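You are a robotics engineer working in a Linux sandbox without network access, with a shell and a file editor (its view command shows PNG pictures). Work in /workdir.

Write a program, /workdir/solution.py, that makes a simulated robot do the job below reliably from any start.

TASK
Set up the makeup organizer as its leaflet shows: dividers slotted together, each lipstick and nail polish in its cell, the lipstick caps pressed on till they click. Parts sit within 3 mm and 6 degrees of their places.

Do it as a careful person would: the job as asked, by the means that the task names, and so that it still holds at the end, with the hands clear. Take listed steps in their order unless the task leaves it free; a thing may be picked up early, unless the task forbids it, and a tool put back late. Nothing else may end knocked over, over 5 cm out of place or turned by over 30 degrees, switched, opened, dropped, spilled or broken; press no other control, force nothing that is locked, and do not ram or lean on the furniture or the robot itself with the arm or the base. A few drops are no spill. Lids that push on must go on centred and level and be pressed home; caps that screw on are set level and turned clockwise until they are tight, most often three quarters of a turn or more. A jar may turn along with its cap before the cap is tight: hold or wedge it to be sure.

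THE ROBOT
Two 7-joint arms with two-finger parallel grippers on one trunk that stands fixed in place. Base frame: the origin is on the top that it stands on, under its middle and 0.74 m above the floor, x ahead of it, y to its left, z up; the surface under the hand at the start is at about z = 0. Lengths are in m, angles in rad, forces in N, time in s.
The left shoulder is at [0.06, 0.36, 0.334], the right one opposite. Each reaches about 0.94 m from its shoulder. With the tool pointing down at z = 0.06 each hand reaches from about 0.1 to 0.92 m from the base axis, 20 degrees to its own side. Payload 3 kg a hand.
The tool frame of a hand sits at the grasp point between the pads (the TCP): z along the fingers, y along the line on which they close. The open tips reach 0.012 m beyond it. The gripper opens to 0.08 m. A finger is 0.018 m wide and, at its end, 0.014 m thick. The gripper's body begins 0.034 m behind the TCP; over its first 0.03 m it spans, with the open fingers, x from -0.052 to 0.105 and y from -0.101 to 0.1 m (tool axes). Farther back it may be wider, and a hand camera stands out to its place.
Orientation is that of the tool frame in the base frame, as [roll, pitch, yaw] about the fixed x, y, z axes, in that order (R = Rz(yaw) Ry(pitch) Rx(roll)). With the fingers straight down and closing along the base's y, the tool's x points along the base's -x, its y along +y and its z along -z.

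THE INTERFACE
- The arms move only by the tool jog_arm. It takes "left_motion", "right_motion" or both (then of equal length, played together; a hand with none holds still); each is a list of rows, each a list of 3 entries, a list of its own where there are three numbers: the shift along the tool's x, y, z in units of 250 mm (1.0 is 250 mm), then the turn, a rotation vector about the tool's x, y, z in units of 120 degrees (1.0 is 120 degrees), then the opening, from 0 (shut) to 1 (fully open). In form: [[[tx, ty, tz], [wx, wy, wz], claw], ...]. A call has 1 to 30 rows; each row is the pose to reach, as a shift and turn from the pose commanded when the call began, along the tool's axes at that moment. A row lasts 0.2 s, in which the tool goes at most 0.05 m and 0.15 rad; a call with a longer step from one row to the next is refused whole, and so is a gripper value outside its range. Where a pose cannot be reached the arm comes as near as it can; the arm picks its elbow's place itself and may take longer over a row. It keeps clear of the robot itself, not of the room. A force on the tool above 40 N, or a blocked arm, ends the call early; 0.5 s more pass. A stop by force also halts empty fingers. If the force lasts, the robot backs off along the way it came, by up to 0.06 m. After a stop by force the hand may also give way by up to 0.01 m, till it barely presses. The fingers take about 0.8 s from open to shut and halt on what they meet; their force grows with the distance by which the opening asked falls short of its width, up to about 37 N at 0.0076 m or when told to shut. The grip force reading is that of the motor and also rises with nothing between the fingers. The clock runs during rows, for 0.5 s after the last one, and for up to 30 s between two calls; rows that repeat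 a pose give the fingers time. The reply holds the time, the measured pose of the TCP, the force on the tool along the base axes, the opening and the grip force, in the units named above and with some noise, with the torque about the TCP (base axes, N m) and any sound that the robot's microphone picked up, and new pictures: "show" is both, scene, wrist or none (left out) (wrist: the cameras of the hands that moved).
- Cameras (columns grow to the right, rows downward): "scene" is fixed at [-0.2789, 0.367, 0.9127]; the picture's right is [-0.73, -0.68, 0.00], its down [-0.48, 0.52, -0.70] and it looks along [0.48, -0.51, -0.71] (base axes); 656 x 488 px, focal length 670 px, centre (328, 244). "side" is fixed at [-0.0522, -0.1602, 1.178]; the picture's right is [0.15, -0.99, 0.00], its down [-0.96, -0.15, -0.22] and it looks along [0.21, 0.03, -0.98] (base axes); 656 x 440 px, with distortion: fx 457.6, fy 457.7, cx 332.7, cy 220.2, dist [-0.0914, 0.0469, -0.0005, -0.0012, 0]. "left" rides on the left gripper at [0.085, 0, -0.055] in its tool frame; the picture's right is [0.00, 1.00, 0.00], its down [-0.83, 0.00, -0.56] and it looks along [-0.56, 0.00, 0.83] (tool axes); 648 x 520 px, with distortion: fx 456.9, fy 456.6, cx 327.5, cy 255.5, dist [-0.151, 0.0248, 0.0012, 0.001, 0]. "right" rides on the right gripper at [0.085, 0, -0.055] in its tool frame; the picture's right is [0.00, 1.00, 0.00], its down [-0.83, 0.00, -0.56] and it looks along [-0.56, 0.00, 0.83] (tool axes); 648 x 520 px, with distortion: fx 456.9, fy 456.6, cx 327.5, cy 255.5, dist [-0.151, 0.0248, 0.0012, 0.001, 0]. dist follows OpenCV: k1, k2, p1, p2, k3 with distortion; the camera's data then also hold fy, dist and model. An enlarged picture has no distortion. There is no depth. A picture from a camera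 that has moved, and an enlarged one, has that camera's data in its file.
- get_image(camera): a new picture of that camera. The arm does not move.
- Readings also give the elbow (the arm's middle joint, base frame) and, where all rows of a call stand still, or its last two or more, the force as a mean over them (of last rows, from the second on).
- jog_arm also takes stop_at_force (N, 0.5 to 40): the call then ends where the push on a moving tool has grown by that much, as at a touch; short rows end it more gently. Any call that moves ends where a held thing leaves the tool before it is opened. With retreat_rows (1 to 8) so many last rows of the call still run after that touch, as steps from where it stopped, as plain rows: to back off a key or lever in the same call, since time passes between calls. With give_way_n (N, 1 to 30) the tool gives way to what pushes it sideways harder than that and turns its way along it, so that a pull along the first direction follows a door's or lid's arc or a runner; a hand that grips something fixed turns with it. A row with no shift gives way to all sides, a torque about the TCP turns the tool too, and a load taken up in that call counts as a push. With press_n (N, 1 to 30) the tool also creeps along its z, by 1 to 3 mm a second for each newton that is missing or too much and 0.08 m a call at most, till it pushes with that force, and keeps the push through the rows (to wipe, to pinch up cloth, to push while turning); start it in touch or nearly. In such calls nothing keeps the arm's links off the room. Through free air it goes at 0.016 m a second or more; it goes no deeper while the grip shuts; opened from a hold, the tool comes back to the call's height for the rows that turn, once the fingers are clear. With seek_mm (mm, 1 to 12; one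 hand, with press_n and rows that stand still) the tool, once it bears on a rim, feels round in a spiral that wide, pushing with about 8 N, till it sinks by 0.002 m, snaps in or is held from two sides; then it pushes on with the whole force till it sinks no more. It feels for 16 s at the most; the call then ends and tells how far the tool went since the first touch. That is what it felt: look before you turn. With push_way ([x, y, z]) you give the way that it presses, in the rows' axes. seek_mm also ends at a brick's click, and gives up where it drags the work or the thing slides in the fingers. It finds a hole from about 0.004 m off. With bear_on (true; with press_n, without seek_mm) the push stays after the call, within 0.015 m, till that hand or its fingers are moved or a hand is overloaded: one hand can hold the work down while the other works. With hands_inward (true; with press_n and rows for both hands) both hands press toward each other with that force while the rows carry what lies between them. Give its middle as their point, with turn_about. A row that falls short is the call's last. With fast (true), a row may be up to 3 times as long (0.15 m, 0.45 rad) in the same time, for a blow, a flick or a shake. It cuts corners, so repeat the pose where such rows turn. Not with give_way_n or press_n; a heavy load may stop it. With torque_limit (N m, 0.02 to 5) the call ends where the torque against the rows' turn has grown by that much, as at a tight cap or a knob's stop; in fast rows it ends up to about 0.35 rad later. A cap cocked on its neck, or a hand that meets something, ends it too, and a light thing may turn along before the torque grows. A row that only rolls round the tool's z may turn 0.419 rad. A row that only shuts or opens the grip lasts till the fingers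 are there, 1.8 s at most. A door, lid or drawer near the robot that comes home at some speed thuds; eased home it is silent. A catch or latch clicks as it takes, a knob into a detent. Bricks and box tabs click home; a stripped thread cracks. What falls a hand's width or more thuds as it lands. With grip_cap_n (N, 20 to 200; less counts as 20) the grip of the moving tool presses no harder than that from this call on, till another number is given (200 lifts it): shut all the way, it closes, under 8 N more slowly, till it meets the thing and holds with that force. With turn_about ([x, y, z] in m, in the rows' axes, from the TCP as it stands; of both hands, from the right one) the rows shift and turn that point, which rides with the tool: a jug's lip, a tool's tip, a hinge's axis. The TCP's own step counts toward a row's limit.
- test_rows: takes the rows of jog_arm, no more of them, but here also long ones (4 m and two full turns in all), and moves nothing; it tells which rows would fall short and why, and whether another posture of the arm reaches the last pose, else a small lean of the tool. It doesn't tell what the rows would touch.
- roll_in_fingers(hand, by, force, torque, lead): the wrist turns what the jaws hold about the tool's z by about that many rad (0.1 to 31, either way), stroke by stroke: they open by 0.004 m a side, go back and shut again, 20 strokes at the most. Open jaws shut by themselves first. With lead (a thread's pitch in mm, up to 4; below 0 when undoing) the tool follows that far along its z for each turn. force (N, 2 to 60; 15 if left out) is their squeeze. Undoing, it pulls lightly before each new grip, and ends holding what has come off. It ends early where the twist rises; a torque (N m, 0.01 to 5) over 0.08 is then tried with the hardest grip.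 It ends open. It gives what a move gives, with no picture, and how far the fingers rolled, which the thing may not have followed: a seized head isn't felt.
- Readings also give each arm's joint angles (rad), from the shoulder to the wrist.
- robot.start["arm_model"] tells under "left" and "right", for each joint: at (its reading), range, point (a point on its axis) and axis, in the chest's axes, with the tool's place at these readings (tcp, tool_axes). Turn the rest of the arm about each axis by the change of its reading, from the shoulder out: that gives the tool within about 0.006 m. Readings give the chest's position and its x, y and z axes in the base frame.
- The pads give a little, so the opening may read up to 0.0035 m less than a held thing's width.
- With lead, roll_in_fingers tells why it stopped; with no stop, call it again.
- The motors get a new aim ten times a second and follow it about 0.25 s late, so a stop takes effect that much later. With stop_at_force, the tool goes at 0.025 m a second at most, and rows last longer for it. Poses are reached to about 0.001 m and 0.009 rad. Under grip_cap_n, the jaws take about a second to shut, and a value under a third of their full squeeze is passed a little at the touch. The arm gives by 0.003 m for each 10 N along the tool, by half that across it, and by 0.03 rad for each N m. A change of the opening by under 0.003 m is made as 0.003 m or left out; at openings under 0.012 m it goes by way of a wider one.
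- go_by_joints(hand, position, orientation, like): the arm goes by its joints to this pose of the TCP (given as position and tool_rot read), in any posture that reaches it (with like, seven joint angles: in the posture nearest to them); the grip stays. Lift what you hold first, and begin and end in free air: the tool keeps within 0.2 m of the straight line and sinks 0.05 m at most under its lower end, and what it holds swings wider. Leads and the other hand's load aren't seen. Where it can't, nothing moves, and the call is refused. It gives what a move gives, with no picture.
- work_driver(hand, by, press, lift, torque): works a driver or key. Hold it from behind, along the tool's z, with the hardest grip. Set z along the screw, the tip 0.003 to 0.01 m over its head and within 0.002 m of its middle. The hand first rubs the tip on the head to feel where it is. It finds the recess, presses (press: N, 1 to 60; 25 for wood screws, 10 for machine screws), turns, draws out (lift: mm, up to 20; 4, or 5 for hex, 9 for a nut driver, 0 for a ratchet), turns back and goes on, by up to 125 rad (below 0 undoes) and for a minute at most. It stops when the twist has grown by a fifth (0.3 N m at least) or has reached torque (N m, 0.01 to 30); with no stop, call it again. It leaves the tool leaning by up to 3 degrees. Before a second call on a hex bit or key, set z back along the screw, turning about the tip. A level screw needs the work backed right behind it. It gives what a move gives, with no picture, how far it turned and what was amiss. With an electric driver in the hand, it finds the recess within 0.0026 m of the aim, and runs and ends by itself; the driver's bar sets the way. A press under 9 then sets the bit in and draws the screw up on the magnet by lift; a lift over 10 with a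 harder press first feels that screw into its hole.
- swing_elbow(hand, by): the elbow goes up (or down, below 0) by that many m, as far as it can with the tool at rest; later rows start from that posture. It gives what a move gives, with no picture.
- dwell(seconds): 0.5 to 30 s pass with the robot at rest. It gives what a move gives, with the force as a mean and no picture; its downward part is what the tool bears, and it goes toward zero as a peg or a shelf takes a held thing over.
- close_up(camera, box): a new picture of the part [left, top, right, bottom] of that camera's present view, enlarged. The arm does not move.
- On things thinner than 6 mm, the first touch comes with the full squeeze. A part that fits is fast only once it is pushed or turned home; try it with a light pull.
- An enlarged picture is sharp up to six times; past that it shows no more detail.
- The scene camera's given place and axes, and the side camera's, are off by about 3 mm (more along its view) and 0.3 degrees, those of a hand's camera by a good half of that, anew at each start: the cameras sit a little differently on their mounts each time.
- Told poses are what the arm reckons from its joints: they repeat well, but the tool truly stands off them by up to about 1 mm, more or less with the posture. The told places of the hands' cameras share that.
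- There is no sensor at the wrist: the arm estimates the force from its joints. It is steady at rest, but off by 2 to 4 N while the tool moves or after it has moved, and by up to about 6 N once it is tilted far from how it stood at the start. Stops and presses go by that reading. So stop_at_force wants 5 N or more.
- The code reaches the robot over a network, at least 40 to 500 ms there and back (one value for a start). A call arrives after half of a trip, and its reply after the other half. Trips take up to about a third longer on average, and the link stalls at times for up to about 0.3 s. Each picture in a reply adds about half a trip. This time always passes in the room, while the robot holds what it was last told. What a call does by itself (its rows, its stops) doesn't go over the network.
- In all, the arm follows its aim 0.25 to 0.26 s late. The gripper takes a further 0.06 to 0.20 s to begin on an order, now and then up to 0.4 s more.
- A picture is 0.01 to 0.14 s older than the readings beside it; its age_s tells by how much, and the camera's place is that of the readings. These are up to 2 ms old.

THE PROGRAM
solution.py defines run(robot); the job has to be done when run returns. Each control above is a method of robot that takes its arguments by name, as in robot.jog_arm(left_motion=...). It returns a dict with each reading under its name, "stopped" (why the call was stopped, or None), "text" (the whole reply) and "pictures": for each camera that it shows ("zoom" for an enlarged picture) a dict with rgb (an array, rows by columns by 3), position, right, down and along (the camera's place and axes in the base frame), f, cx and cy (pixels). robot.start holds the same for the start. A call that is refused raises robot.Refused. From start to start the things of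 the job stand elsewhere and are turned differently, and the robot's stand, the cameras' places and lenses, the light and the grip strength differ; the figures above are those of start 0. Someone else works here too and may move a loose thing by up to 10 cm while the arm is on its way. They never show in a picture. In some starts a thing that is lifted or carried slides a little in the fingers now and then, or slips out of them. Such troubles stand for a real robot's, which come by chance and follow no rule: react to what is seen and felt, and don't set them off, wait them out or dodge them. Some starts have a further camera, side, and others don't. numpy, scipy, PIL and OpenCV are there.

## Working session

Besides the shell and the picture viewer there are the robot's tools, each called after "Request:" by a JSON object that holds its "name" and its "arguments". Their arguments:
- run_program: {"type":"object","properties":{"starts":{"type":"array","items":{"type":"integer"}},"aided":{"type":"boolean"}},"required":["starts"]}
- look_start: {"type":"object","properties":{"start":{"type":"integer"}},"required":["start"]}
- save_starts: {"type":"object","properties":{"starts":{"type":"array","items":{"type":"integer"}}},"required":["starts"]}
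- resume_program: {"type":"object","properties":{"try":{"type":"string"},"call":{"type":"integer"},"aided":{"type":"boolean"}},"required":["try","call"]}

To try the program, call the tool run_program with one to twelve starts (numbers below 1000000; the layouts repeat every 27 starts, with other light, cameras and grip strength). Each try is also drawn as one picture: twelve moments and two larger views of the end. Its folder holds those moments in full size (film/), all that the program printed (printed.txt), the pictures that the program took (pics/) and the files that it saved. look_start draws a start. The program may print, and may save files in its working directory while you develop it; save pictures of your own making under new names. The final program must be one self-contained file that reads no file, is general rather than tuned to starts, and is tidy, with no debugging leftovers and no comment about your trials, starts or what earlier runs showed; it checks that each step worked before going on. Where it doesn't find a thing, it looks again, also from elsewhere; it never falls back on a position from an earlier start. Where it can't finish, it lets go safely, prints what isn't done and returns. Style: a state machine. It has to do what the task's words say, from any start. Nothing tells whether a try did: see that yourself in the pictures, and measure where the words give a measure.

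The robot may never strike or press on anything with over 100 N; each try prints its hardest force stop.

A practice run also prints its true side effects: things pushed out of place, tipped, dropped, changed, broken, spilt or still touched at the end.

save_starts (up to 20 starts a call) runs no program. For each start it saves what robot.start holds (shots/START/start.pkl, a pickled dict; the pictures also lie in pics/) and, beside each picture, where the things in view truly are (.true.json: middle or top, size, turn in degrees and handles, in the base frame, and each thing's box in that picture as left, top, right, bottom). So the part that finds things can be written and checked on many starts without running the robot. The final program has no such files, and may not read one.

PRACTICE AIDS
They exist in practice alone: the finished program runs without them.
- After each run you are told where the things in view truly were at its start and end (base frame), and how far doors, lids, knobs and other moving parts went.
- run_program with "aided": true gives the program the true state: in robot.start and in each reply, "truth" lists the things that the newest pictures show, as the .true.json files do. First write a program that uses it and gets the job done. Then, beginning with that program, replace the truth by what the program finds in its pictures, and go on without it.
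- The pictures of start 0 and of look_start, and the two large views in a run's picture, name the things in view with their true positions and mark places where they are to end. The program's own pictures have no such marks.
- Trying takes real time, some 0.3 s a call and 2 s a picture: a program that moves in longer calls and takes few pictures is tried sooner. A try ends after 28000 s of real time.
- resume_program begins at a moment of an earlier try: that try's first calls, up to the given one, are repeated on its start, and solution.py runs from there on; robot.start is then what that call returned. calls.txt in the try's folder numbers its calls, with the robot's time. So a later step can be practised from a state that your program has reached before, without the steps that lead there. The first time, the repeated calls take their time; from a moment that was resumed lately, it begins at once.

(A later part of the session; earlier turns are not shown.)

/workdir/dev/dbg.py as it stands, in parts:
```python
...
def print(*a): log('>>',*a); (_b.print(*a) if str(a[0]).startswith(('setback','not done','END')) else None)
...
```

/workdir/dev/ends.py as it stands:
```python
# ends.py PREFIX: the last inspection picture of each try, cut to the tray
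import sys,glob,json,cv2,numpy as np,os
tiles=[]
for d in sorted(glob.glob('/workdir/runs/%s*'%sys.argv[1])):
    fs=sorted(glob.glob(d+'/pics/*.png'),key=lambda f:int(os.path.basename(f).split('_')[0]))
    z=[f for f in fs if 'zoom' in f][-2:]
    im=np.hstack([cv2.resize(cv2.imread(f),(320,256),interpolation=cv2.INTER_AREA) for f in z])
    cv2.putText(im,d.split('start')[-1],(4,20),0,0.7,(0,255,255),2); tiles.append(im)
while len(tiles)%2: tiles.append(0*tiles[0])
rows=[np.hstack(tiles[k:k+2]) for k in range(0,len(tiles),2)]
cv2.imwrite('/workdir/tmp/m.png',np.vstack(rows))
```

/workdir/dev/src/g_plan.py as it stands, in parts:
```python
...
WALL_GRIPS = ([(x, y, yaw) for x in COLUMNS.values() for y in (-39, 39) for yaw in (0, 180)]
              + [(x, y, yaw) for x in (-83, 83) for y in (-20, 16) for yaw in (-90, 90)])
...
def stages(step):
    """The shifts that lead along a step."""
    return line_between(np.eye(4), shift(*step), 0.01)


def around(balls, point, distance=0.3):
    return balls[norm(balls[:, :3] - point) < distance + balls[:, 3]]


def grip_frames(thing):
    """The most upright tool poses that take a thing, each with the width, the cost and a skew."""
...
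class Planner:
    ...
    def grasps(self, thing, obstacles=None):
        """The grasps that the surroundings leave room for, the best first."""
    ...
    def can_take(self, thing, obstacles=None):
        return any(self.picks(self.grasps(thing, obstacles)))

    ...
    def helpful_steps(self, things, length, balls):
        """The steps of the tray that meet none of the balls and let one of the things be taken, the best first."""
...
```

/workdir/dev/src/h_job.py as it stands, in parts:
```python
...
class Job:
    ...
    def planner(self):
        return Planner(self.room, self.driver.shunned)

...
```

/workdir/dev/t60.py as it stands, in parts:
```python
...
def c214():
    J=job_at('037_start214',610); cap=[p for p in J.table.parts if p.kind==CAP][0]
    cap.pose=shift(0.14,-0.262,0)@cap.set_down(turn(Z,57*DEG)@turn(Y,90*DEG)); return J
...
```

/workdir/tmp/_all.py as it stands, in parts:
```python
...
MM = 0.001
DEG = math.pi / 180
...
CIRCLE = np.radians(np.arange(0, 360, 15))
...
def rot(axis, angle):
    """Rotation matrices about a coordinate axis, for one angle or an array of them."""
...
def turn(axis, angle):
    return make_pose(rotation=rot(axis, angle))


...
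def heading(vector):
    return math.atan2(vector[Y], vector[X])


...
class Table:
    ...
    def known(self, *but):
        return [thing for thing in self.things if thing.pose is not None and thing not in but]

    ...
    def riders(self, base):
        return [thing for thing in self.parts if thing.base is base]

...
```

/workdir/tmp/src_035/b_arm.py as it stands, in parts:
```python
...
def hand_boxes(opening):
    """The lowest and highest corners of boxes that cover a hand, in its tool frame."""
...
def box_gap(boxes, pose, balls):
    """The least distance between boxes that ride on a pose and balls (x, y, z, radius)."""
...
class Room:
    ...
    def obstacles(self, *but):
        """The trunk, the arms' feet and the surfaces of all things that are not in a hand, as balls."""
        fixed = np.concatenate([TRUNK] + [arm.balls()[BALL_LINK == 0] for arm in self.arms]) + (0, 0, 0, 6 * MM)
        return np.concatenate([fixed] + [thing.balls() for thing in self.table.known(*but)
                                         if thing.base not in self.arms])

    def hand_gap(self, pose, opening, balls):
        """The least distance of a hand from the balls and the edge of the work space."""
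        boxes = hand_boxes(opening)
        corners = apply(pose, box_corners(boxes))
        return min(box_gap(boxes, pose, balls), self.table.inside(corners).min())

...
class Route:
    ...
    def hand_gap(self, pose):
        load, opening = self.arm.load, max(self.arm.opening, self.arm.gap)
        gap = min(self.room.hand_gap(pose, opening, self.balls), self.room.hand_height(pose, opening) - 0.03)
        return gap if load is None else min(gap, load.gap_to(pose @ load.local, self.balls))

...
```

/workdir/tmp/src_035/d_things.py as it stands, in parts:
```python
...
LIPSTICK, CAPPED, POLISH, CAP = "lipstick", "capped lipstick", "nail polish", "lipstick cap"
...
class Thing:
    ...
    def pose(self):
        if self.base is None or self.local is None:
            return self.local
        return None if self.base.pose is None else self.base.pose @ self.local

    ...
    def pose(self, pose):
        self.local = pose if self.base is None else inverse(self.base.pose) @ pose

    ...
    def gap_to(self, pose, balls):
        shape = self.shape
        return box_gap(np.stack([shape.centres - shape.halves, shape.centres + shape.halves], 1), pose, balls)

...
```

```bash
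cd /workdir/dev; sed -n 300,560p src/h_job.py; cat cases.py
```

```text
    def grip(self):
        driver, arm, grasp, thing = self.driver, self.arm, self.grasp, self.grasp.thing
        if not driver.feel(arm, grasp.pose, SLOW, 12):
            driver.shunned.append((arm.name, self.target.joints))
            raise Setback("the hand met something on its way to the " + thing.name)
        if thing.lies_flat:
            self.sink(grasp.pose, -4.5 * MM, 5)
        driver.set_opening(arm, 0)
        if not max(grasp.width - 4.5 * MM, 0.6 * MM) < arm.gap < grasp.width + 2 * MM:
            driver.set_opening(arm, grasp.opening)
            raise Setback("the fingers did not close on the " + thing.name)
        self.misses = self.approaches = 0
        self.picks[thing] += 1
        self.inspected = False
        return self.slide_tray if thing is self.table.tray else self.lift

    def slide_tray(self):
        arm, tray = self.arm, self.table.tray
        start = arm.pose
        self.driver.feel(arm, shift(*self.step) @ arm.aim, SLOW, 12)
        tray.pose = shift(*(arm.pose - start)[:2, 3]) @ tray.pose
        self.driver.set_opening(arm, self.grasp.width + RELEASE_PLAY)
        self.rise(arm)
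        return self.check

    def lift(self):
        arm, grasp, thing = self.arm, self.grasp, self.grasp.thing
        miss = twist_between(arm.pose, grasp.pose)
        thing.base, thing.examined = arm, thing.examined and not thing.is_divider
        thing.local = thing.hold = twist_pose(miss * (1, 0, 1, 0, 1, 0)) @ grasp.hold
        arm.load, arm.held_gap = thing, arm.gap
        self.rise(arm)
        return self.carry

    def rise(self, arm):
        start, way = arm.aim, self.target.way if self.target and self.target.arm is arm else UP
        self.driver.jog(arm, above(start, 30 * MM, way), SLOW)
        self.driver.jog(arm, above(start, HOVER, way), FAST)

    def carry(self):
        arm, place, thing = self.arm, self.place, self.arm.load
        self.look_at_load(self.driver.picture(arm))
        is_loose = norm((thing.hold - self.grasp.hold)[:3, 3]) > LONG_SLIDE and not thing.is_divider
        planner, grasp = self.planner(), self.grasp._replace(hold=thing.hold)
        self.target = place and self.misses < len(NUDGES) and not is_loose and planner.put_in(arm, grasp, place)
        state = self.insert if self.target else self.set_down
        self.target = (self.target or (not is_loose and planner.put_aside(arm, grasp, place)[1])
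                       or planner.put_as_taken(arm, grasp))
        if self.target is None:
            raise Setback("no way to put down the " + thing.name)
        self.driver.bring(arm, self.target.joints)
        return state

    def aim_at_place(self, views):
        """Measure the held thing and its place in more pictures. Gives the tool pose at which it is in place."""
        place, thing, tray = self.place, self.arm.load, self.table.tray
        is_close = bool(views)
        views.append(self.look(self.arm))
        self.confirm(tray, views)
        if is_close:
            foot = apply(place.nearest_pose(thing), thing.shape.skin[thing.shape.skin[:, Z] < 20 * MM])
            views.append(self.driver.close_up(views[-1], np.concatenate([thing.skin, foot])))
            self.table.measure_held(thing, views[-1])
        else:
            self.look_at_load(views[-1])
        if not self.confirm(place.lipstick or tray, views) and is_close:
            self.driver.shunned.append((self.arm.name, self.target.joints))
            raise Setback("the place of the %s could not be seen" % thing.name)
        seat = place.nearest_pose(thing) @ inverse(thing.local)
        if is_large(twist_between(self.target.pose, above(seat, place.release_height))):
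            raise Setback("the place of the %s has moved" % thing.name)
        return seat

    def slot_entry(self, seat):
        """Tool poses that dip one end of the long divider into its slot, lay it against the wall, and level it."""
        thing = self.arm.load
        end = np.sign(thing.local[X, X]) * thing.shape.bounds[1, X]
        corner = seat @ thing.local @ shift(x=end)
        return [corner @ shift(x=np.sign(end) * outward * MM, z=height * MM) @ turn(Y, rise * MM / (2 * end))
                @ shift(x=-end) @ inverse(thing.local)
                for outward, height, rise in ((-1.5, 30, 8), (-1.5, 18, 8), (1.5, 18, 8), (1.5, 18, 0))]

    def insert(self):
        driver, arm, place, thing, views = self.driver, self.arm, self.place, self.arm.load, []
        seat = self.aim_at_place(views)
        driver.jog(arm, above(seat, arm.aim[Z, 3] - seat[Z, 3]), FAST)
        self.misses += 1
        if not driver.feel(arm, above(seat, ENTRY), SLOW, 12):
            raise Setback("the %s met something above the tray" % thing.name)
        seat = self.aim_at_place(views)
        forward = unit(seat[:3, X] * (1, 1, 0))
        along, across = NUDGES[(self.misses - 1) % len(NUDGES)] * (0.8 if thing.is_divider else 1.25) * MM
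        seat = shift(*along * forward + across * np.cross(UP, forward)) @ seat
        if thing.is_divider:
            self.slot_in(seat)
        else:
            driver.feel(arm, above(seat, ENTRY - 2 * MM), CREEP, 8)
            self.sink(seat, place.release_height or -2.5 * MM, 8)
        goal = place.nearest_pose(thing)
        left = thing.middle[Z] - apply(goal, thing.shape.middle)[Z]
        if (left > (CAP_LOOSE + 2.5 * MM if thing.kind == CAP else 8 * MM)
                or place.miss(thing)[1] > TOLERANCE[place.kind][1]):
            raise Setback("the %s did not go in" % thing.name)
        self.let_go(self.table.tray, goal if thing.is_divider or thing.kind == CAP else above(thing.pose, -left))
        return self.check

    def sink(self, seat, height, force):
        """Lower the hand gently from where it is aimed to a height over its seat. Tells whether it got there."""
        aim = self.arm.aim
        return self.driver.feel(self.arm, above(aim, seat[Z, 3] + height - aim[Z, 3]), CREEP, force)

    def slot_in(self, seat):
        """Lower a divider into its slots, and push it home if it sticks near the bottom."""
        arm = self.arm
        entry = self.slot_entry(seat) if arm.load.kind == LONG else [above(seat, ENTRY - 2 * MM)]
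        if all(self.driver.feel(arm, pose, CREEP, 8) for pose in entry):
            self.sink(seat, -2.5 * MM, 8)
            if 1 * MM < arm.pose[Z, 3] - seat[Z, 3] < 10 * MM:
                self.sink(seat, -5 * MM, 22)

    def set_down(self):
        arm, thing = self.arm, self.arm.load
        self.look_at_load(self.look(arm))
        pose = self.target.pose
        drop = (pose @ thing.local)[Z, 3] + thing.shape.lowest((pose @ thing.local)[:3, :3])
        pose = above(pose, -drop)
        self.driver.feel(arm, above(pose, 6 * MM), SLOW, 12)
        self.driver.feel(arm, above(pose, -1.5 * MM), CREEP, 6)
        self.let_go(None, thing.pose)
        return self.check

    def let_go(self, base, pose):
        arm = self.arm
        arm.load.put_on(base, pose)
        arm.load = None
        self.driver.set_opening(arm, self.grasp.width + RELEASE_PLAY)
        self.rise(arm)

    def check(self):
        self.look_closely(self.arm, self.grasp.thing)
        return self.choose

    def check_seating(self):
        """Look at a divider from the side, since a hand sees it edge on and so cannot tell how deep it sits."""
        divider, tray = self.unchecked_dividers()[0], self.table.tray
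        yaws = heading(divider.pose[:3, X]) + np.radians([90, -90, 70, -70, 110, -110, 50, -50, 130, -130])
        view = self.view_of(divider.middle, 0.2, self.driver.arms, (-4, 6, -12), yaws)
        if view is None:
            raise Setback("no way to look at the " + divider.name)
        self.table.update([view])
        if self.confirm(tray, [view]):
            views = [self.driver.close_up(view, np.concatenate([divider.skin, divider.skin + 0.02 * UP]))]
            if self.table.measure_seating(divider, divider.pose, views) > FAIR_FIT:
                divider.examined = True
                return self.choose
        self.driver.shunned.append((view.arm.name, view.arm.joints))
        raise Setback("the %s could not be seen in its slots" % divider.name)

    def unchecked_dividers(self):
        return [part for part in self.table.riders(self.table.tray) if part.is_divider and not part.examined]

    def press(self):
        """Press a cap that sits loosely on its lipstick home with the shut fingers."""
        driver, place = self.driver, self.place
        cap = place.occupant()
        top = apply(place.poses()[0], (0, 0, cap.shape.bounds[1, Z]))
        reach = self.planner().press(cap, top, self.arm)
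        if reach is None:
            driver.shunned.clear()
            raise Setback("no way to press the " + place.name)
        arm = self.arm = reach.arm
        self.inspected = False
        driver.set_opening(arm, 0)
        driver.bring(arm, reach.joints)
        self.look_closely(arm, cap)
        pose = shift(*(cap.middle - top)[:2]) @ reach.pose
        if is_large(twist_between(reach.pose, pose)):
            raise Setback("the %s has moved" % place.name)
        driver.jog(arm, above(pose, HOVER), FAST)
        clicked = driver.feel(arm, above(pose, 14 * MM), SLOW, 12) and self.push_home(pose)
        self.rise(arm)
        if not clicked:
            raise Setback("the %s did not click" % place.name)
        self.table.parts.remove(cap)
        place.lipstick.become(CAPPED)
        self.look_closely(arm, place.lipstick)
        return self.choose

    def push_home(self, pose):
        """Push down harder step by step, and keep the fingers from drifting sideways. Tells whether it clicked."""
        driver, arm = self.driver, self.arm
        idle = arm.force[Z]
        self.sink(pose, -2 * MM, 5)
        clicked = False
        while arm.aim[Z, 3] > pose[Z, 3] - 14 * MM:
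            clicked |= "snap" in driver.reply["text"]
            if arm.force[Z] - idle > (10 if clicked else 31):
                break
            drift = arm.pose[:2, 3] - pose[:2, 3]
            if not driver.jog(arm, shift(*-0.6 * drift, -1.2 * MM) @ arm.aim, pause=1):
                break
        return clicked or "snap" in driver.reply["text"]

    def inspect(self):
        """Measure all that is in the tray from two sides."""
        tray, sightings = self.table.tray, collections.defaultdict(list)
        for side in (math.pi / 2, -math.pi / 2):
            view = self.view_of(tray.middle, 0.22, self.driver.arms, (16, 26, 34),
                                heading(tray.pose[:3, X]) + side + np.radians([0, -25, 25, -50, 50]))
            if view is None:
                continue
            self.table.update([view])
            self.confirm(tray, [view])
            views = [self.driver.close_up(view, apply(tray.pose, box_corners(np.array([half]))))
                     for half in TRAY_HALVES]
            self.confirm(tray, [view] + views)
            for part in self.table.riders(tray):
                if self.confirm(part, showing(part, views)):
                    sightings[part].append(part.local[:3, 3])
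        if not sightings:
            raise Setback("the tray could not be seen")
        for part, places in sightings.items():
            part.local = make_pose(np.mean(places, 0), part.local[:3, :3])
        self.inspected = True
        return self.choose

    def recover(self):
        for arm in self.driver.arms:
            if self.room.hand_height(arm.pose, arm.opening) < 0.09:
                self.rise(arm)
        return self.choose

    def give_up(self):
        """Put down what is held: on an open place if there is a way to one, else right under the hand."""
        arm, self.place = self.arm, None
            if arm and arm.load:
                self.carry()
                self.set_down()
            if arm and arm.load:
                self.driver.feel(arm, above(arm.aim, -arm.aim[Z, 3]), SLOW, 6)
                self.let_go(None, arm.load.pose)
            self.recover()
        return self.finish

    def finish(self):
        for arm in self.driver.arms:
                self.driver.park(arm)
        for place in self.places:
            if not place.is_done():
                print("not done:", place.name)


def run(robot):
    Job(robot).run()
from t34 import *
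def move(th,x,y,yaw=None,axis=X):
    d=0 if yaw is None else yaw*DEG-heading(th.pose[:3,axis])
    m=th.middle; th.pose=shift(x,y,m[2])@turn(Z,d)@shift(*-m)@th.pose
def case213(n=221,dx=0,dy=0):
    J=job_at('037_start213',n); move(J.table.tray,0.388+dx,-0.139+dy,5.3); return J
def case214(n=581):
    J=job_at('037_start214',n); return J
```

```bash
cd /workdir; ls runs | tail -30; ls runs/036_start215 | head -30; ls runs/036_start215/film; cd dev; python3 ends.py 036
```

```text
033_start167
033_start168
033_start169
034_start166
035_start200
035_start201
035_start202
035_start203
035_start204
035_start205
035_start206
035_start207
035_start208
035_start209
035_start210
035_start211
036_start212
036_start213
036_start214
036_start215
036_start216
036_start217
036_start218
036_start219
036_start220
036_start221
036_start222
036_start223
037_start213
037_start214
calls.txt
film
film.png
pics
printed.txt
solution.py
00_0s.png
01_56s.png
02_111s.png
03_177s.png
04_280s.png
05_438s.png
06_623s.png
07_832s.png
08_1029s.png
09_1274s.png
10_1567s.png
11_1885s.png
```

View /workdir/tmp/m.png

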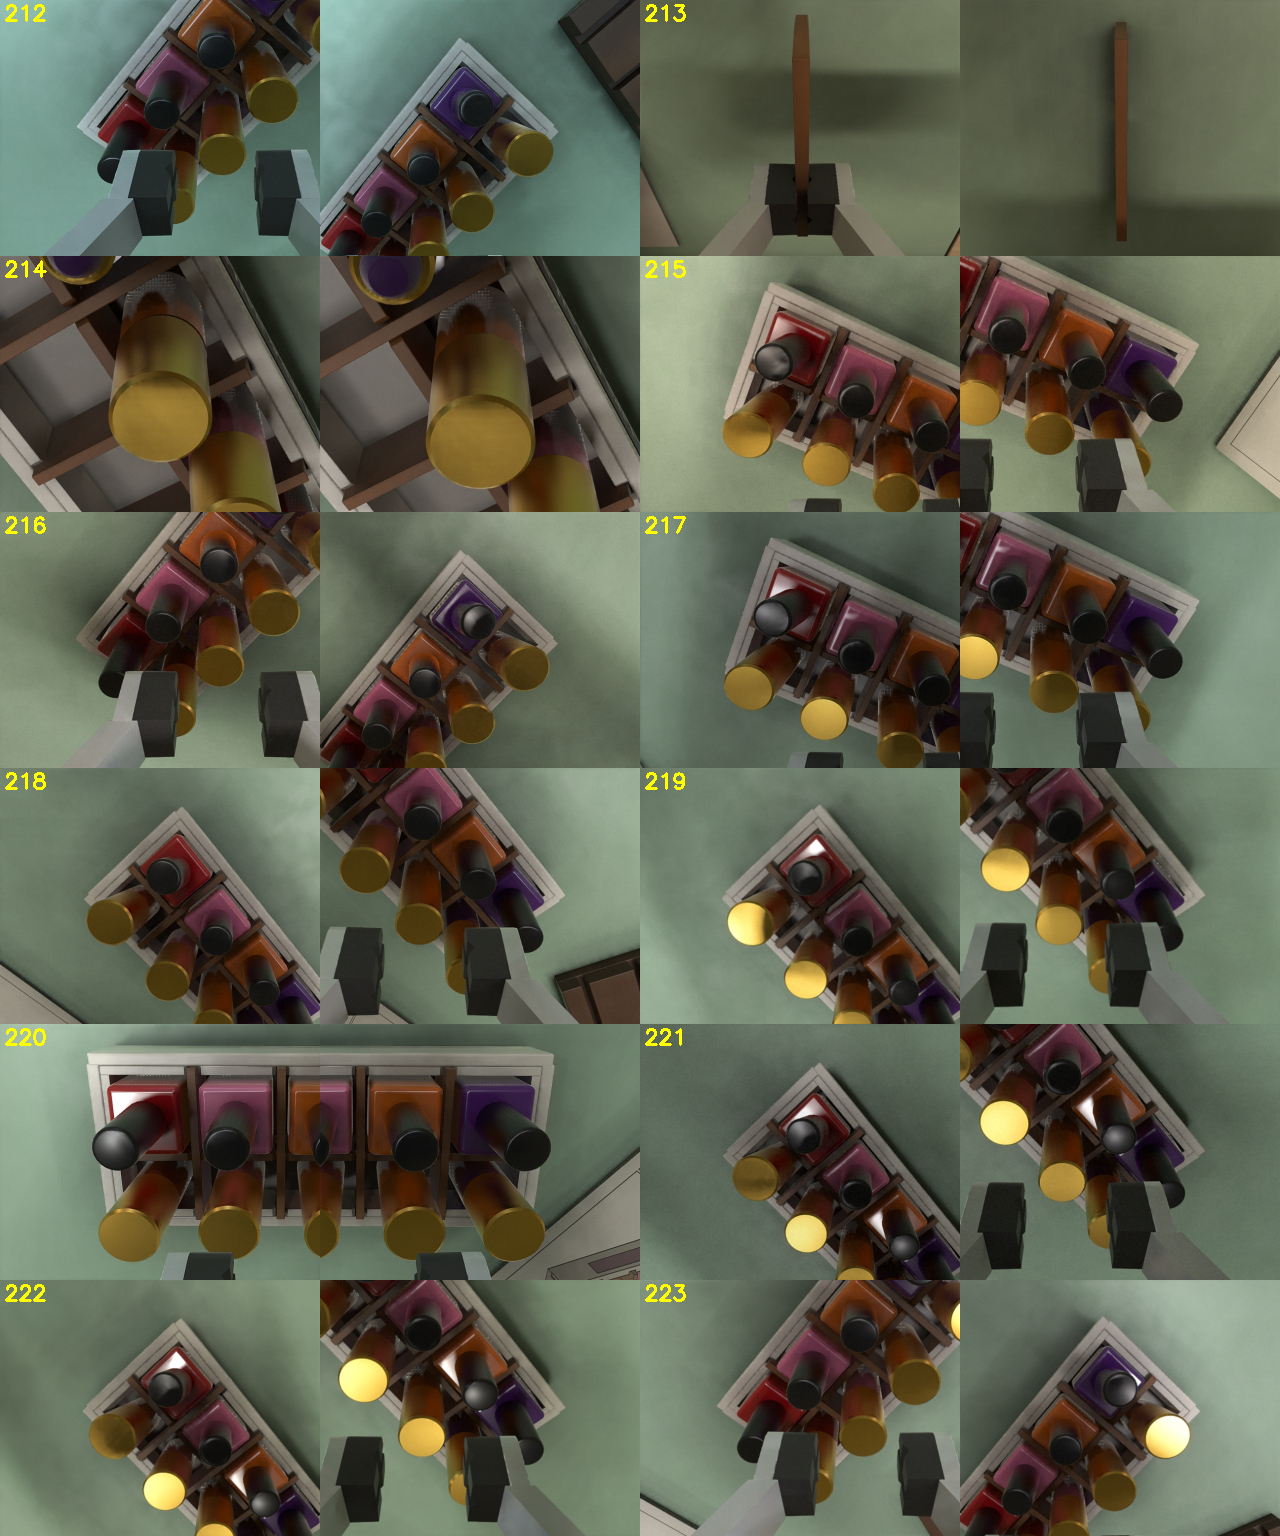

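```bash
cd /workdir/dev; export OMP_NUM_THREADS=1; cat > /tmp/a.py <<'E'
from t60 import *
J=c214(); T=J.table; P=J.planner(); room=J.room
for p in T.known(): print(p.name,(p.middle*1e3).round(), p.base is not None, round(heading(p.pose[:3,X])/DEG))
cap=[p for p in T.parts if p.kind==CAP][0]
print('grasps',len(P.grasps(cap)),'without tray',len(P.grasps(cap,room.obstacles(T.tray,*T.riders(T.tray)))), P.can_take(cap,room.obstacles(T.tray,*T.riders(T.tray))))
g=P.grasps(T.tray); print('tray grasps',len(g)); 
picks=list(itertools.islice(P.picks(g),60)); print('picks',len(picks))
balls=room.obstacles(T.tray,*T.riders(T.tray))
print('gap',T.tray.gap_to(T.tray.pose,balls))
for L in (0.03,0.04,0.08):
    print(L,[(s[:2]*1e3).round() for s in P.helpful_steps([cap],L,balls)])
    print([round(1e3*min(T.tray.gap_to(m@T.tray.pose,balls) for m in stages(s))) for s in rot(Z,CIRCLE[::2])[...,X]*L])
E
./py /tmp/a.py; grep -n "def obstacles" -A22 src/b_arm.py; grep -n "def gap_to" -A8 src/d_things.py
```

```text
leaflet [600. -70. 128.] False -2
tray [ 155. -125.   16.] False 116
rack [432. 244.  10.] False -86
long divider [ 158. -123.   24.] True 116
short divider [ 155. -125.   24.] True -154
short divider [ 172. -161.   24.] True -154
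short divider [137. -89.  24.] True -154
red nail polish [374. -42.  35.] False 6
pink nail polish [275.  75.  35.] False 90
orange nail polish [ 303. -191.   35.] False 16
purple nail polish [ 366. -404.   35.] False 31
red capped lipstick [ 199. -170.   45.] True -154
pink capped lipstick [ 182. -135.   45.] True 146
orange capped lipstick [164. -98.  45.] True -94
purple lipstick [147. -63.  42.] True -64
lipstick cap [ 140. -262.   12.] False 57
grasps 1 without tray 49 True
tray grasps 0
picks 0
gap 0.02269512807920462
0.03 [array([15., 26.])]
[22, 27, 33, 29, 18, 16, 19, 8, -2, -2, 10, 23]
0.04 [array([ 0., 40.]), array([20., 35.])]
[12, 23, 33, 25, 9, 6, 19, 7, -4, -3, 10, 23]
0.08 [array([ 0., 80.]), array([40., 69.]), array([69., 40.])]
[-5, 21, 33, 21, -19, -31, 1, 4, -5, -5, 10, -2]
198:    def obstacles(self, *but):
199-        """The trunk, the arms' feet and the surfaces of all things that are not in a hand, as balls."""
200-        fixed = np.concatenate([TRUNK] + [arm.balls()[BALL_LINK == 0] for arm in self.arms]) + (0, 0, 0, 6 * MM)
201-        return np.concatenate([fixed] + [thing.balls() for thing in self.table.known(*but)
202-                                         if thing.base not in self.arms])
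203-
204-    def hand_gap(self, pose, opening, balls):
205-        """The least distance of a hand from the balls and the edge of the work space."""
206-        boxes = hand_boxes(opening)
207-        corners = apply(pose, box_corners(boxes))
208-        return min(box_gap(boxes, pose, balls), self.table.inside(corners).min())
209-
210-    def hand_height(self, pose, opening):
211-        return apply(pose, box_corners(hand_boxes(opening)))[:, Z].min() - self.floor
212-
213-    def arm_gap(self, arm, joints, other_joints=None):
214-        """For each posture, the least distance of the links from the robot itself and from the room."""
215-        centres = arm.ball_centres(joints)
216-        first, second = OWN_PAIRS.T
217-        gaps = [norm(centres[:, first] - centres[:, second]) - OWN_BERTH[first] - OWN_BERTH[second]]
218-        centres, radii = centres[:, BALL_LINK >= 2], BALL_RADIUS[BALL_LINK >= 2]
219-        links = BALL_LINK[BALL_LINK >= 2] < 7
220-        balls = np.concatenate([TRUNK + (0, 0, 0, 8 * MM), self.other(arm).balls(other_joints)])
270:    def gap_to(self, pose, balls):
271-        shape = self.shape
272-        return box_gap(np.stack([shape.centres - shape.halves, shape.centres + shape.halves], 1), pose, balls)
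273-
274-    def cast(self, eye, rays):
275-        """For unit rays in the base frame: the distance to the thing, its material there and the face's axis."""
276-        depth, material, face = np.full(len(rays), np.inf), np.zeros(len(rays), int), np.zeros(len(rays), int)
277-        offset = self.middle - eye
278-        near = offset @ offset - (rays @ offset) ** 2 < self.shape.radius ** 2
```

View /workdir/runs/036_start214/film.png

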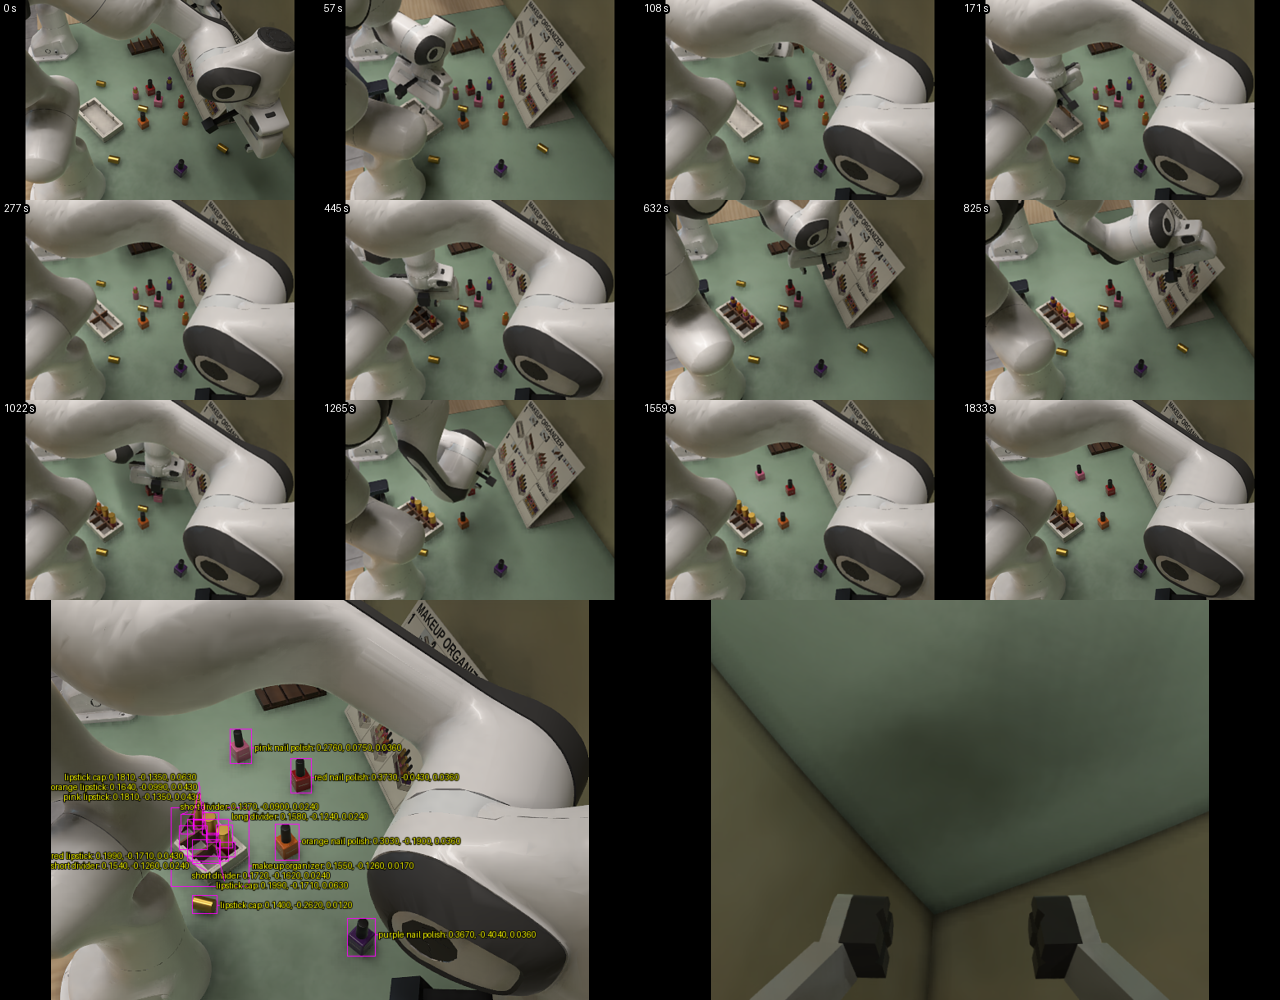

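```bash
cd /workdir/dev; export OMP_NUM_THREADS=1; grep -n "def hand_boxes" -B3 -A22 src/b_arm.py; cat > /tmp/a.py <<'E'
from t60 import *
J=c214(); T=J.table; P=J.planner(); room=J.room; tray=T.tray
own=tray.balls(); balls=around(room.obstacles(),tray.middle); rb=np.concatenate([r.balls() for r in T.riders(tray)])
for (f,w,c,s),g in zip(grip_frames(tray),WALL_GRIPS):
    if g[1] in (39,16):
        print(g,[ (round(1e3*box_gap(hand_boxes(w+3*MM),f@turn(Y,p),own)),round(1e3*room.hand_gap(f@turn(Y,p),w+0.009,rb)),round(1e3*room.hand_gap(f@turn(Y,p),w+0.009,balls))) for p in np.radians([0,12,-12,25,-25,38,-34])])
E
./py /tmp/a.py; grep -n "TRAY" src/d_things.py | head -20
```

```text
40-FULL_OPENING = 0.08
41-
42-
43:def hand_boxes(opening):
44-    """The lowest and highest corners of boxes that cover a hand, in its tool frame."""
45-    half = opening / 2
46-    return np.array([
47-        [(-0.032, -0.102, -0.125), (0.032, 0.102, -0.034)],
48-        [(-0.045, -0.045, -0.21), (0.045, 0.045, -0.1)],
49-        [(-0.052, -0.05, -0.1), (-0.03, 0.05, -0.043)],
50-        [(0.03, -0.018, -0.09), (0.09, 0.018, -0.046)],
51-        [(0.09, -0.018, -0.09), (0.104, 0.018, -0.055)],
52-        [(-0.009, half, -0.008), (0.009, half + 0.0145, 0.012)],
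53-        [(-0.009, -half - 0.0145, -0.008), (0.009, -half, 0.012)],
54-        [(-0.0105, half, -0.034), (0.0105, half + 0.026, -0.008)],
55-        [(-0.0105, -half - 0.026, -0.034), (0.0105, -half, -0.008)]])
56-
57-
58-def box_corners(boxes):
59-    picks = np.array(list(itertools.product((0, 1), repeat=3)))
60-    return boxes[:, picks, np.arange(3)].reshape(-1, 3)
61-
62-
63-def box_gap(boxes, pose, balls):
64-    """The least distance between boxes that ride on a pose and balls (x, y, z, radius)."""
65-    local = (balls[:, :3] - pose[:3, 3]) @ pose[:3, :3]
(-60, 39, 0) [(1, -11, -11), (1, -16, -16), (1, -13, -13), (1, -21, -21), (1, -12, -12), (1, -27, -27), (1, -10, -21)]
(-60, 39, 180) [(1, -11, -11), (1, -13, -13), (1, -16, -16), (1, -12, -12), (1, -21, -21), (1, -9, -24), (-7, -25, -25)]
(-20, 39, 0) [(1, -11, -11), (1, -14, -14), (1, -14, -14), (1, -21, -21), (1, -21, -21), (1, -27, -27), (1, -25, -25)]
(-20, 39, 180) [(1, -11, -11), (1, -14, -14), (1, -14, -14), (1, -21, -21), (1, -21, -21), (1, -27, -27), (-8, -25, -25)]
(20, 39, 0) [(1, -11, -11), (1, -13, -13), (1, -13, -13), (1, -17, -17), (1, -21, -21), (1, -23, -23), (-8, -25, -25)]
(20, 39, 180) [(1, -11, -11), (1, -13, -13), (1, -13, -13), (1, -21, -21), (1, -17, -23), (1, -27, -27), (1, -22, -22)]
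(60, 39, 0) [(1, -6, -6), (1, -6, -6), (1, -15, -15), (1, -5, -15), (1, -21, -21), (1, -1, -36), (-7, -25, -25)]
(60, 39, 180) [(1, -6, -29), (1, -15, -15), (1, -6, -40), (1, -21, -21), (1, -5, -42), (1, -27, -27), (1, -2, -32)]
(-83, 16, -90) [(1, -8, -8), (1, -15, -15), (1, -1, -1), (1, -21, -21), (1, 4, -6), (1, -27, -27), (1, 4, -14)]
(-83, 16, 90) [(1, -8, -8), (1, -1, -1), (1, -15, -15), (1, 4, -6), (1, -21, -21), (1, 4, -20), (1, -25, -25)]
(83, 16, -90) [(1, -8, -33), (1, -16, -24), (1, 0, -43), (1, -21, -21), (1, 4, -56), (1, -27, -27), (1, 4, -59)]
(83, 16, 90) [(1, -8, -33), (1, 0, -43), (1, -16, -24), (1, 4, -56), (1, -21, -21), (1, 4, -59), (1, -25, -25)]
8:LONG, SHORT, TRAY, RACK, LEAFLET = "long divider", "short divider", "tray", "rack", "leaflet"
10:SEAT = {TRAY: 10.3 * MM, RACK: 8 * MM}
155:    if kind == TRAY:
```

```bash
cd /workdir/dev; cat ed.py; cat t34.py | head -60; grep -n "class Table" -A32 src/f_find.py; cat dbg.py
```

```text
def sub(f,a,b):
    f='/workdir/dev/src/'+[x for x in __import__('os').listdir('/workdir/dev/src') if x.startswith(f)][0] if len(f)==1 else f
    s=open(f).read(); assert s.count(a)==1,(f,s.count(a),a); open(f,'w').write(s.replace(a,b,1))
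def cut(f,a,b,new):
    f='/workdir/dev/src/'+[x for x in __import__('os').listdir('/workdir/dev/src') if x.startswith(f)][0] if len(f)==1 else f
    s=open(f).read(); assert s.count(a)==1,(f,s.count(a),a); i=s.index(a); j=s.index(b,i+1) if b else len(s); open(f,'w').write(s[:i]+new+s[j:])
# teleport the rest of the job from a saved state; optional random re-placement of one cap
from off import *
import multiprocessing as mp
def play(J,verbose=False,stop=None):
    T=J.table; out=[]
    for step in range(40):
        place=next((p for p in J.places if not p.is_done()),None)
        if place is None or (stop and stop()): return True,out
        placed=[p.occupant() for p in J.places]; things=[p for p in place.parts if p in T.parts and p not in placed]
        t0=time.time()
        try: pick,pl=J.next_pick(things,place)
        except Setback as e: return False,out+[str(e)]
        if pick is None: return False,out+['no way']
        th=pick.grasp.thing; arm=pick.reach.arm; P=J.planner(); J.picks[th]+=1
        put=pl and P.put_in(arm,pick.grasp,pl)
        if put:
            th.put_on(T.tray,pl.nearest_pose(th))
            if pl.kind==CAP: T.parts.remove(th); pl.lipstick.become(CAPPED)
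            if verbose or pick.cost>4: out.append('%s %.1f'%(th.name[-8:],pick.cost))
        else:
            use,put=P.put_aside(arm,pick.grasp,pl)
            if put is None: return False,out+['no put']
            th.put_on(None,put.pose@pick.grasp.hold)
            out.append('%s%s %s w%.0f c%.1f/%.1f u%.1f up%.0f (%.0fs)'%('EARLY/CLEAR '*(pl is None),th.name[-8:],arm.name[0],pick.grasp.width*1e3,pick.cost,put.cost,use,th.pose[2,2],time.time()-t0))
    return False,out+['endless']
def first_state(run):
    for f in sorted(glob.glob('/workdir/runs/%s/s*.pkl'%run)):
        R=pickle.load(open(f,'rb'))
        if R['state']=='approach': return int(f[-8:-4])
def whole(run):
    J=job_at(run,first_state(run))
    for p in J.table.parts: p.examined=True
    if J.table.high[0]==0.69: J.table.high[0]=J.table.leaflet.skin[:,0].max()+0.05
    t0=time.time(); ok,out=play(J); return run,ok,'%.0fs'%(time.time()-t0),out
if __name__=='__main__':
    with mp.Pool(2) as P:
        for r in P.imap(whole,sys.argv[1:]): print(*r,flush=True)
32:class Table:
33-    """Everything on the table, kept up to date with the pictures."""
34-
35-    def __init__(self):
36-        self.low, self.high = np.array(WORK_SPACE)
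37-        self.leaflet, self.tray, self.rack = Thing(LEAFLET), Thing(TRAY), Thing(RACK)
38-        dividers = [Thing(LONG), Thing(SHORT), Thing(SHORT), Thing(SHORT)]
39-        for divider, slot in zip(dividers, RACK_SLOTS):
40-            divider.base, divider.local = self.rack, slot
41-        self.parts = dividers + [Thing(kind, None if kind == CAP else colour)
42-                                 for kind in (POLISH, LIPSTICK, CAP) for colour in COLOURS]
43-
44-    @property
45-    def things(self):
46-        return [self.leaflet, self.tray, self.rack] + self.parts
47-
48-    def known(self, *but):
49-        return [thing for thing in self.things if thing.pose is not None and thing not in but]
50-
51-    def lost(self):
52-        return [thing for thing in self.things if thing.local is None]
53-
54-    def riders(self, base):
55-        return [thing for thing in self.parts if thing.base is base]
56-
57-    def strays(self):
58-        """The parts that are seen to first: loose dividers, and whatever has fallen onto the tray."""
59-        return [part for part in self.parts if part.base is None and (
60-            part.is_divider or self.tray.distance(part.skin * (1, 1, 0) + 0.01 * UP).min() == 0)]
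61-
62-    def inside(self, points):
63-        """How far points are from the edge of the work space."""
64-        return np.minimum(points[..., :2] - self.low, self.high - points[..., :2]).min(-1)


# ---- dev only
import pickle, time as _time, os, sys as _sys, builtins as _b, traceback as _tb
np.set_printoptions(precision=3, suppress=True, linewidth=200)
_LOG=open('log.txt','w',buffering=1); _T0=_time.time()
def log(*a): _b.print(*a,file=_LOG)
def print(*a): log('>>',*a); (_b.print(*a) if str(a[0]).startswith(('setback','not done','END')) else None)
def short(r): return ' | '.join(l for l in r['text'].split('\n') if not l.startswith(('left_','right_','chest','time','left joints','right joints','truth','stops so far')))[:260]
def _mm(v): return '['+' '.join('%.1f'%(x*1e3) for x in v)+']'
def _tw(t): return _mm(t[:3])+'('+' '.join('%.2f'%(x/DEG) for x in t[3:])+')'
class Spy:
    def __init__(s, robot):
        s.r=robot; s.start=robot.start; s.Refused=robot.Refused; s.n=0; s.last=robot.start; s.truth=robot.start.get('truth'); s.tag=''; s.pic=None
    def __getattr__(s, name):
        def f(**kw):
            s.flush()
            try: r=getattr(s.r,name)(**kw)
            except s.Refused as e:
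                log('  REFUSED',name,e); raise
            s.n+=1
            if r.get('truth'): s.truth=r['truth']
            if 'time' in r and name not in('get_image','close_up'):
                s.last=r
                h=kw.get('hand') or ('left' if 'left_motion' in kw else 'right')
                extra=short(r)
                if extra or r['stopped'] or (name=='jog_arm' and s.tag not in('survey','calibrate')):
                    log('    #%d %.1f %s %s p%s F%s gap %.1f/%.0f %s'%(s.n,r['time'],name[:3],h[0],_mm(r[h+'_position']),r[h+'_ft_force'],r[h+'_finger_gap']*1e3,r[h+'_grasp_force'],extra))
            for c,p in r.get('pictures',{}).items():
                d={k:v for k,v in p.items() if k!='rgb'}
                d['png']=cv2.imencode('.png',p['rgb'][:,:,::-1])[1]
                d['camera']=kw.get('camera');d['truth']=r.get('truth');d['tag']=s.tag
                d['state']={k:v for k,v in s.last.items() if k.startswith(('left_','right_'))}
                d['n']=s.n; d['before']=s.model(); s.pic=d; log('    #%d picture'%s.n)
            return r
        return f
    def model(s):
        J=s.job; A=J.all; idx=lambda b: None if b is None else b.name if isinstance(b,Arm) else A.index(b); cp=lambda m: None if m is None else m.copy()
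        return dict(high=J.table.high.copy(),things=[(idx(t.base),cp(t.local),dict(mouth=t.examined,kind=t.kind,hold=cp(t.hold),last_seen=cp(t.last_seen),gone=t not in J.table.things)) for t in A],
            arms={a.name:(a.mount_error.copy(),a.mat_tint,a.held_gap,a.opening) for a in J.driver.arms},
            job=dict(place=J.place and J.places.index(J.place),arm=J.arm and J.arm.name,grasp=J.grasp and tuple(J.grasp._replace(thing=idx(J.grasp.thing))),
                     target=J.target and (J.target.cost,J.target.arm.name,J.target.pose,J.target.joints,J.target.way),aims={a.name:a.aim for a in J.driver.arms},cal={a.name:a.calibrated for a in J.driver.arms}))
    def flush(s):
        if s.pic: s.pic['after']=s.model(); pickle.dump(s.pic,open('p%04d.pkl'%s.pic['n'],'wb')); s.pic=None
def _vs_truth(th):
    c=[t for t in (SPY.truth or []) if t['name']==(th.name.replace('capped ','') if th.kind!=TRAY else 'makeup organizer')]
    if not c or th.pose is None: return ''
    mid=th.middle if th.kind!=CAPPED else apply(th.pose,(0,0,0.0325)); t=min(c,key=lambda t:norm(mid-t['centre']))
    return ' vs truth %s tilt %.0f/%s'%(_mm(mid-t['centre']),math.acos(min(1,th.pose[2,2]))/DEG,t.get('tilt'))
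_lose=Thing.lose
def _lose2(s): log('      LOST',s.name); _lose(s)
Thing.lose=_lose2
_find=Table.find
def _find2(s,t,v):
    r=_find(s,t,v)
    if r and SPY.tag!='survey': log('      FOUND',t.name,_mm(t.middle),'up',t.pose[2,:3],_vs_truth(t))
    return r
Table.find=_find2
class Stop(BaseException): pass
def _wrap(name):
    f=getattr(Job,name)
    def g(s):
        SPY.tag=name
        log('%s #%d [%.0fs] %s'%(name.upper(),SPY.n,SPY.last['time'],'%s %s tilt %.0f'%(s.grasp.thing.name,s.arm.name,tilt(s.target.pose)/DEG) if name in('approach','insert','set_down') else ''))
        SPY.flush(); pickle.dump(dict(state=name,model=SPY.model(),readings={k:v for k,v in SPY.last.items() if k.startswith(('left_','right_'))},start={k:v for k,v in SPY.start.items() if k in('arm_model','chest position')}),open('s%04d.pkl'%SPY.n,'wb'))
        HOOK(s,name)
        return f(s)
    g.__name__=name; setattr(Job,name,g)
for _n in STATES if 'STATES' in globals() else 'survey calibrate search choose approach grip slide_tray make_room carry insert set_down check press recover finish inspect examine give_up check_seating draw_out'.split():
    if hasattr(Job,_n): _wrap(_n)
def HOOK(job,name):
    if job.setbacks.total()>=LIMIT: raise Stop
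LIMIT=20; RESUME=None
def _load(T,A,arms,m):
    T.high=m.get('high',T.high)
    for n,a in arms.items(): a.mount_error,a.mat_tint,a.held_gap,a.opening=m['arms'][n]
    for t,(b,l,c) in zip(A,m['things']):
        t.base=None if b is None else arms[b] if isinstance(b,str) else A[b]; t.local=l
        if isinstance(b,str): arms[b].load=t
        if isinstance(c,dict):
            t.become(c['kind']); t.examined=c.get('mouth',False); t.hold=c['hold']; t.last_seen=c['last_seen']
            if c['gone']: T.parts.remove(t)
def _resume(J,R):
    m=R['model']; arms={a.name:a for a in J.driver.arms}; _load(J.table,J.all,arms,m); j=m['job']
    J.place=None if j['place'] is None else J.places[j['place']]; J.arm=arms.get(j['arm'])
    if j['grasp']: J.grasp=Grasp(*j['grasp']); J.grasp=J.grasp._replace(thing=J.all[J.grasp.thing])
    if j['target']: t=j['target']; J.target=Reach(t[0],arms[t[1]],t[2],t[3],t[4] if len(t)>4 else UP)
    for n,a in arms.items(): a.aim=j['aims'][n]; a.calibrated=j['cal'][n]
    J.survey=getattr(J,R['state'])
_mh=Table.measure_held
def _mh2(s,th,v):
    global QUIET
    h=th.hold; QUIET=True; r=_mh(s,th,v); QUIET=False; t=twist_between(np.eye(4),th.local@inverse(h))
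    log('      held %s s=%.2f %s%s%s'%(th.name,r,_tw(t),_vs_truth(th),' SLIP'*(th.hold is not h))); return r
Table.measure_held=_mh2
_me=Table.measure
def _me2(s,th,vs):
    p=th.pose; m=th.middle; r=_me(s,th,vs)
    if vs and SPY.tag not in('survey','calibrate') and _sys._getframe(1).f_code.co_name!='settle':
        log('      fit %s s=%.2f d%s(%.1f)%s'%(th.name,r,_mm(th.middle-m),Rotation.from_matrix(th.pose[:3,:3]@p[:3,:3].T).as_rotvec()[2]/DEG,_vs_truth(th)))
    return r
Table.measure=_me2
_ms=Table.measure_seating
def _ms2(s,th,seat,vs):
    r=_ms(s,th,seat,vs); log('      seating %s s=%.2f %s%s'%(th.name,r,_tw(twist_between(seat,th.pose)),_vs_truth(th))); return r
Table.measure_seating=_ms2
_cal=calibrate
def calibrate(arm,views,table):
    r=_cal(arm,views,table); log('      cal',arm.name,len(views),'%.2f'%(r*1e3),_tw(twist_between(np.eye(4),arm.mount_error))); return r
_gbj=Driver.go_by_joints
def _gbj2(s,arm,j):
    r=_gbj(s,arm,j)
    if not r: log('      go_by_joints missed',arm.name,j,arm.joints-j,s.reply['stopped'])
    return r
Driver.go_by_joints=_gbj2
def run(robot):
    global SPY
    SPY=Spy(robot)
    if RESUME: SPY.start={**SPY.start,**RESUME['start']}; SPY.n=RESUME['n']
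    job=SPY.job=Job(SPY); job.all=job.table.things
    if RESUME: _resume(job,RESUME)
    try: job.run()
    except Stop: print('END stopped by dev hook')
    except Exception: log(_tb.format_exc()); print('END crash',_tb.format_exc()[-300:])
    SPY.flush(); print('END t=%.0f real=%.0f setbacks=%d'%(SPY.last['time'],_time.time()-_T0,job.setbacks.total()))
    log('FINAL',[(pl.name,[round(x,1) for x in np.array(pl.miss(pl.occupant()))/(MM,DEG)]) for pl in job.places if pl.occupant()])
```

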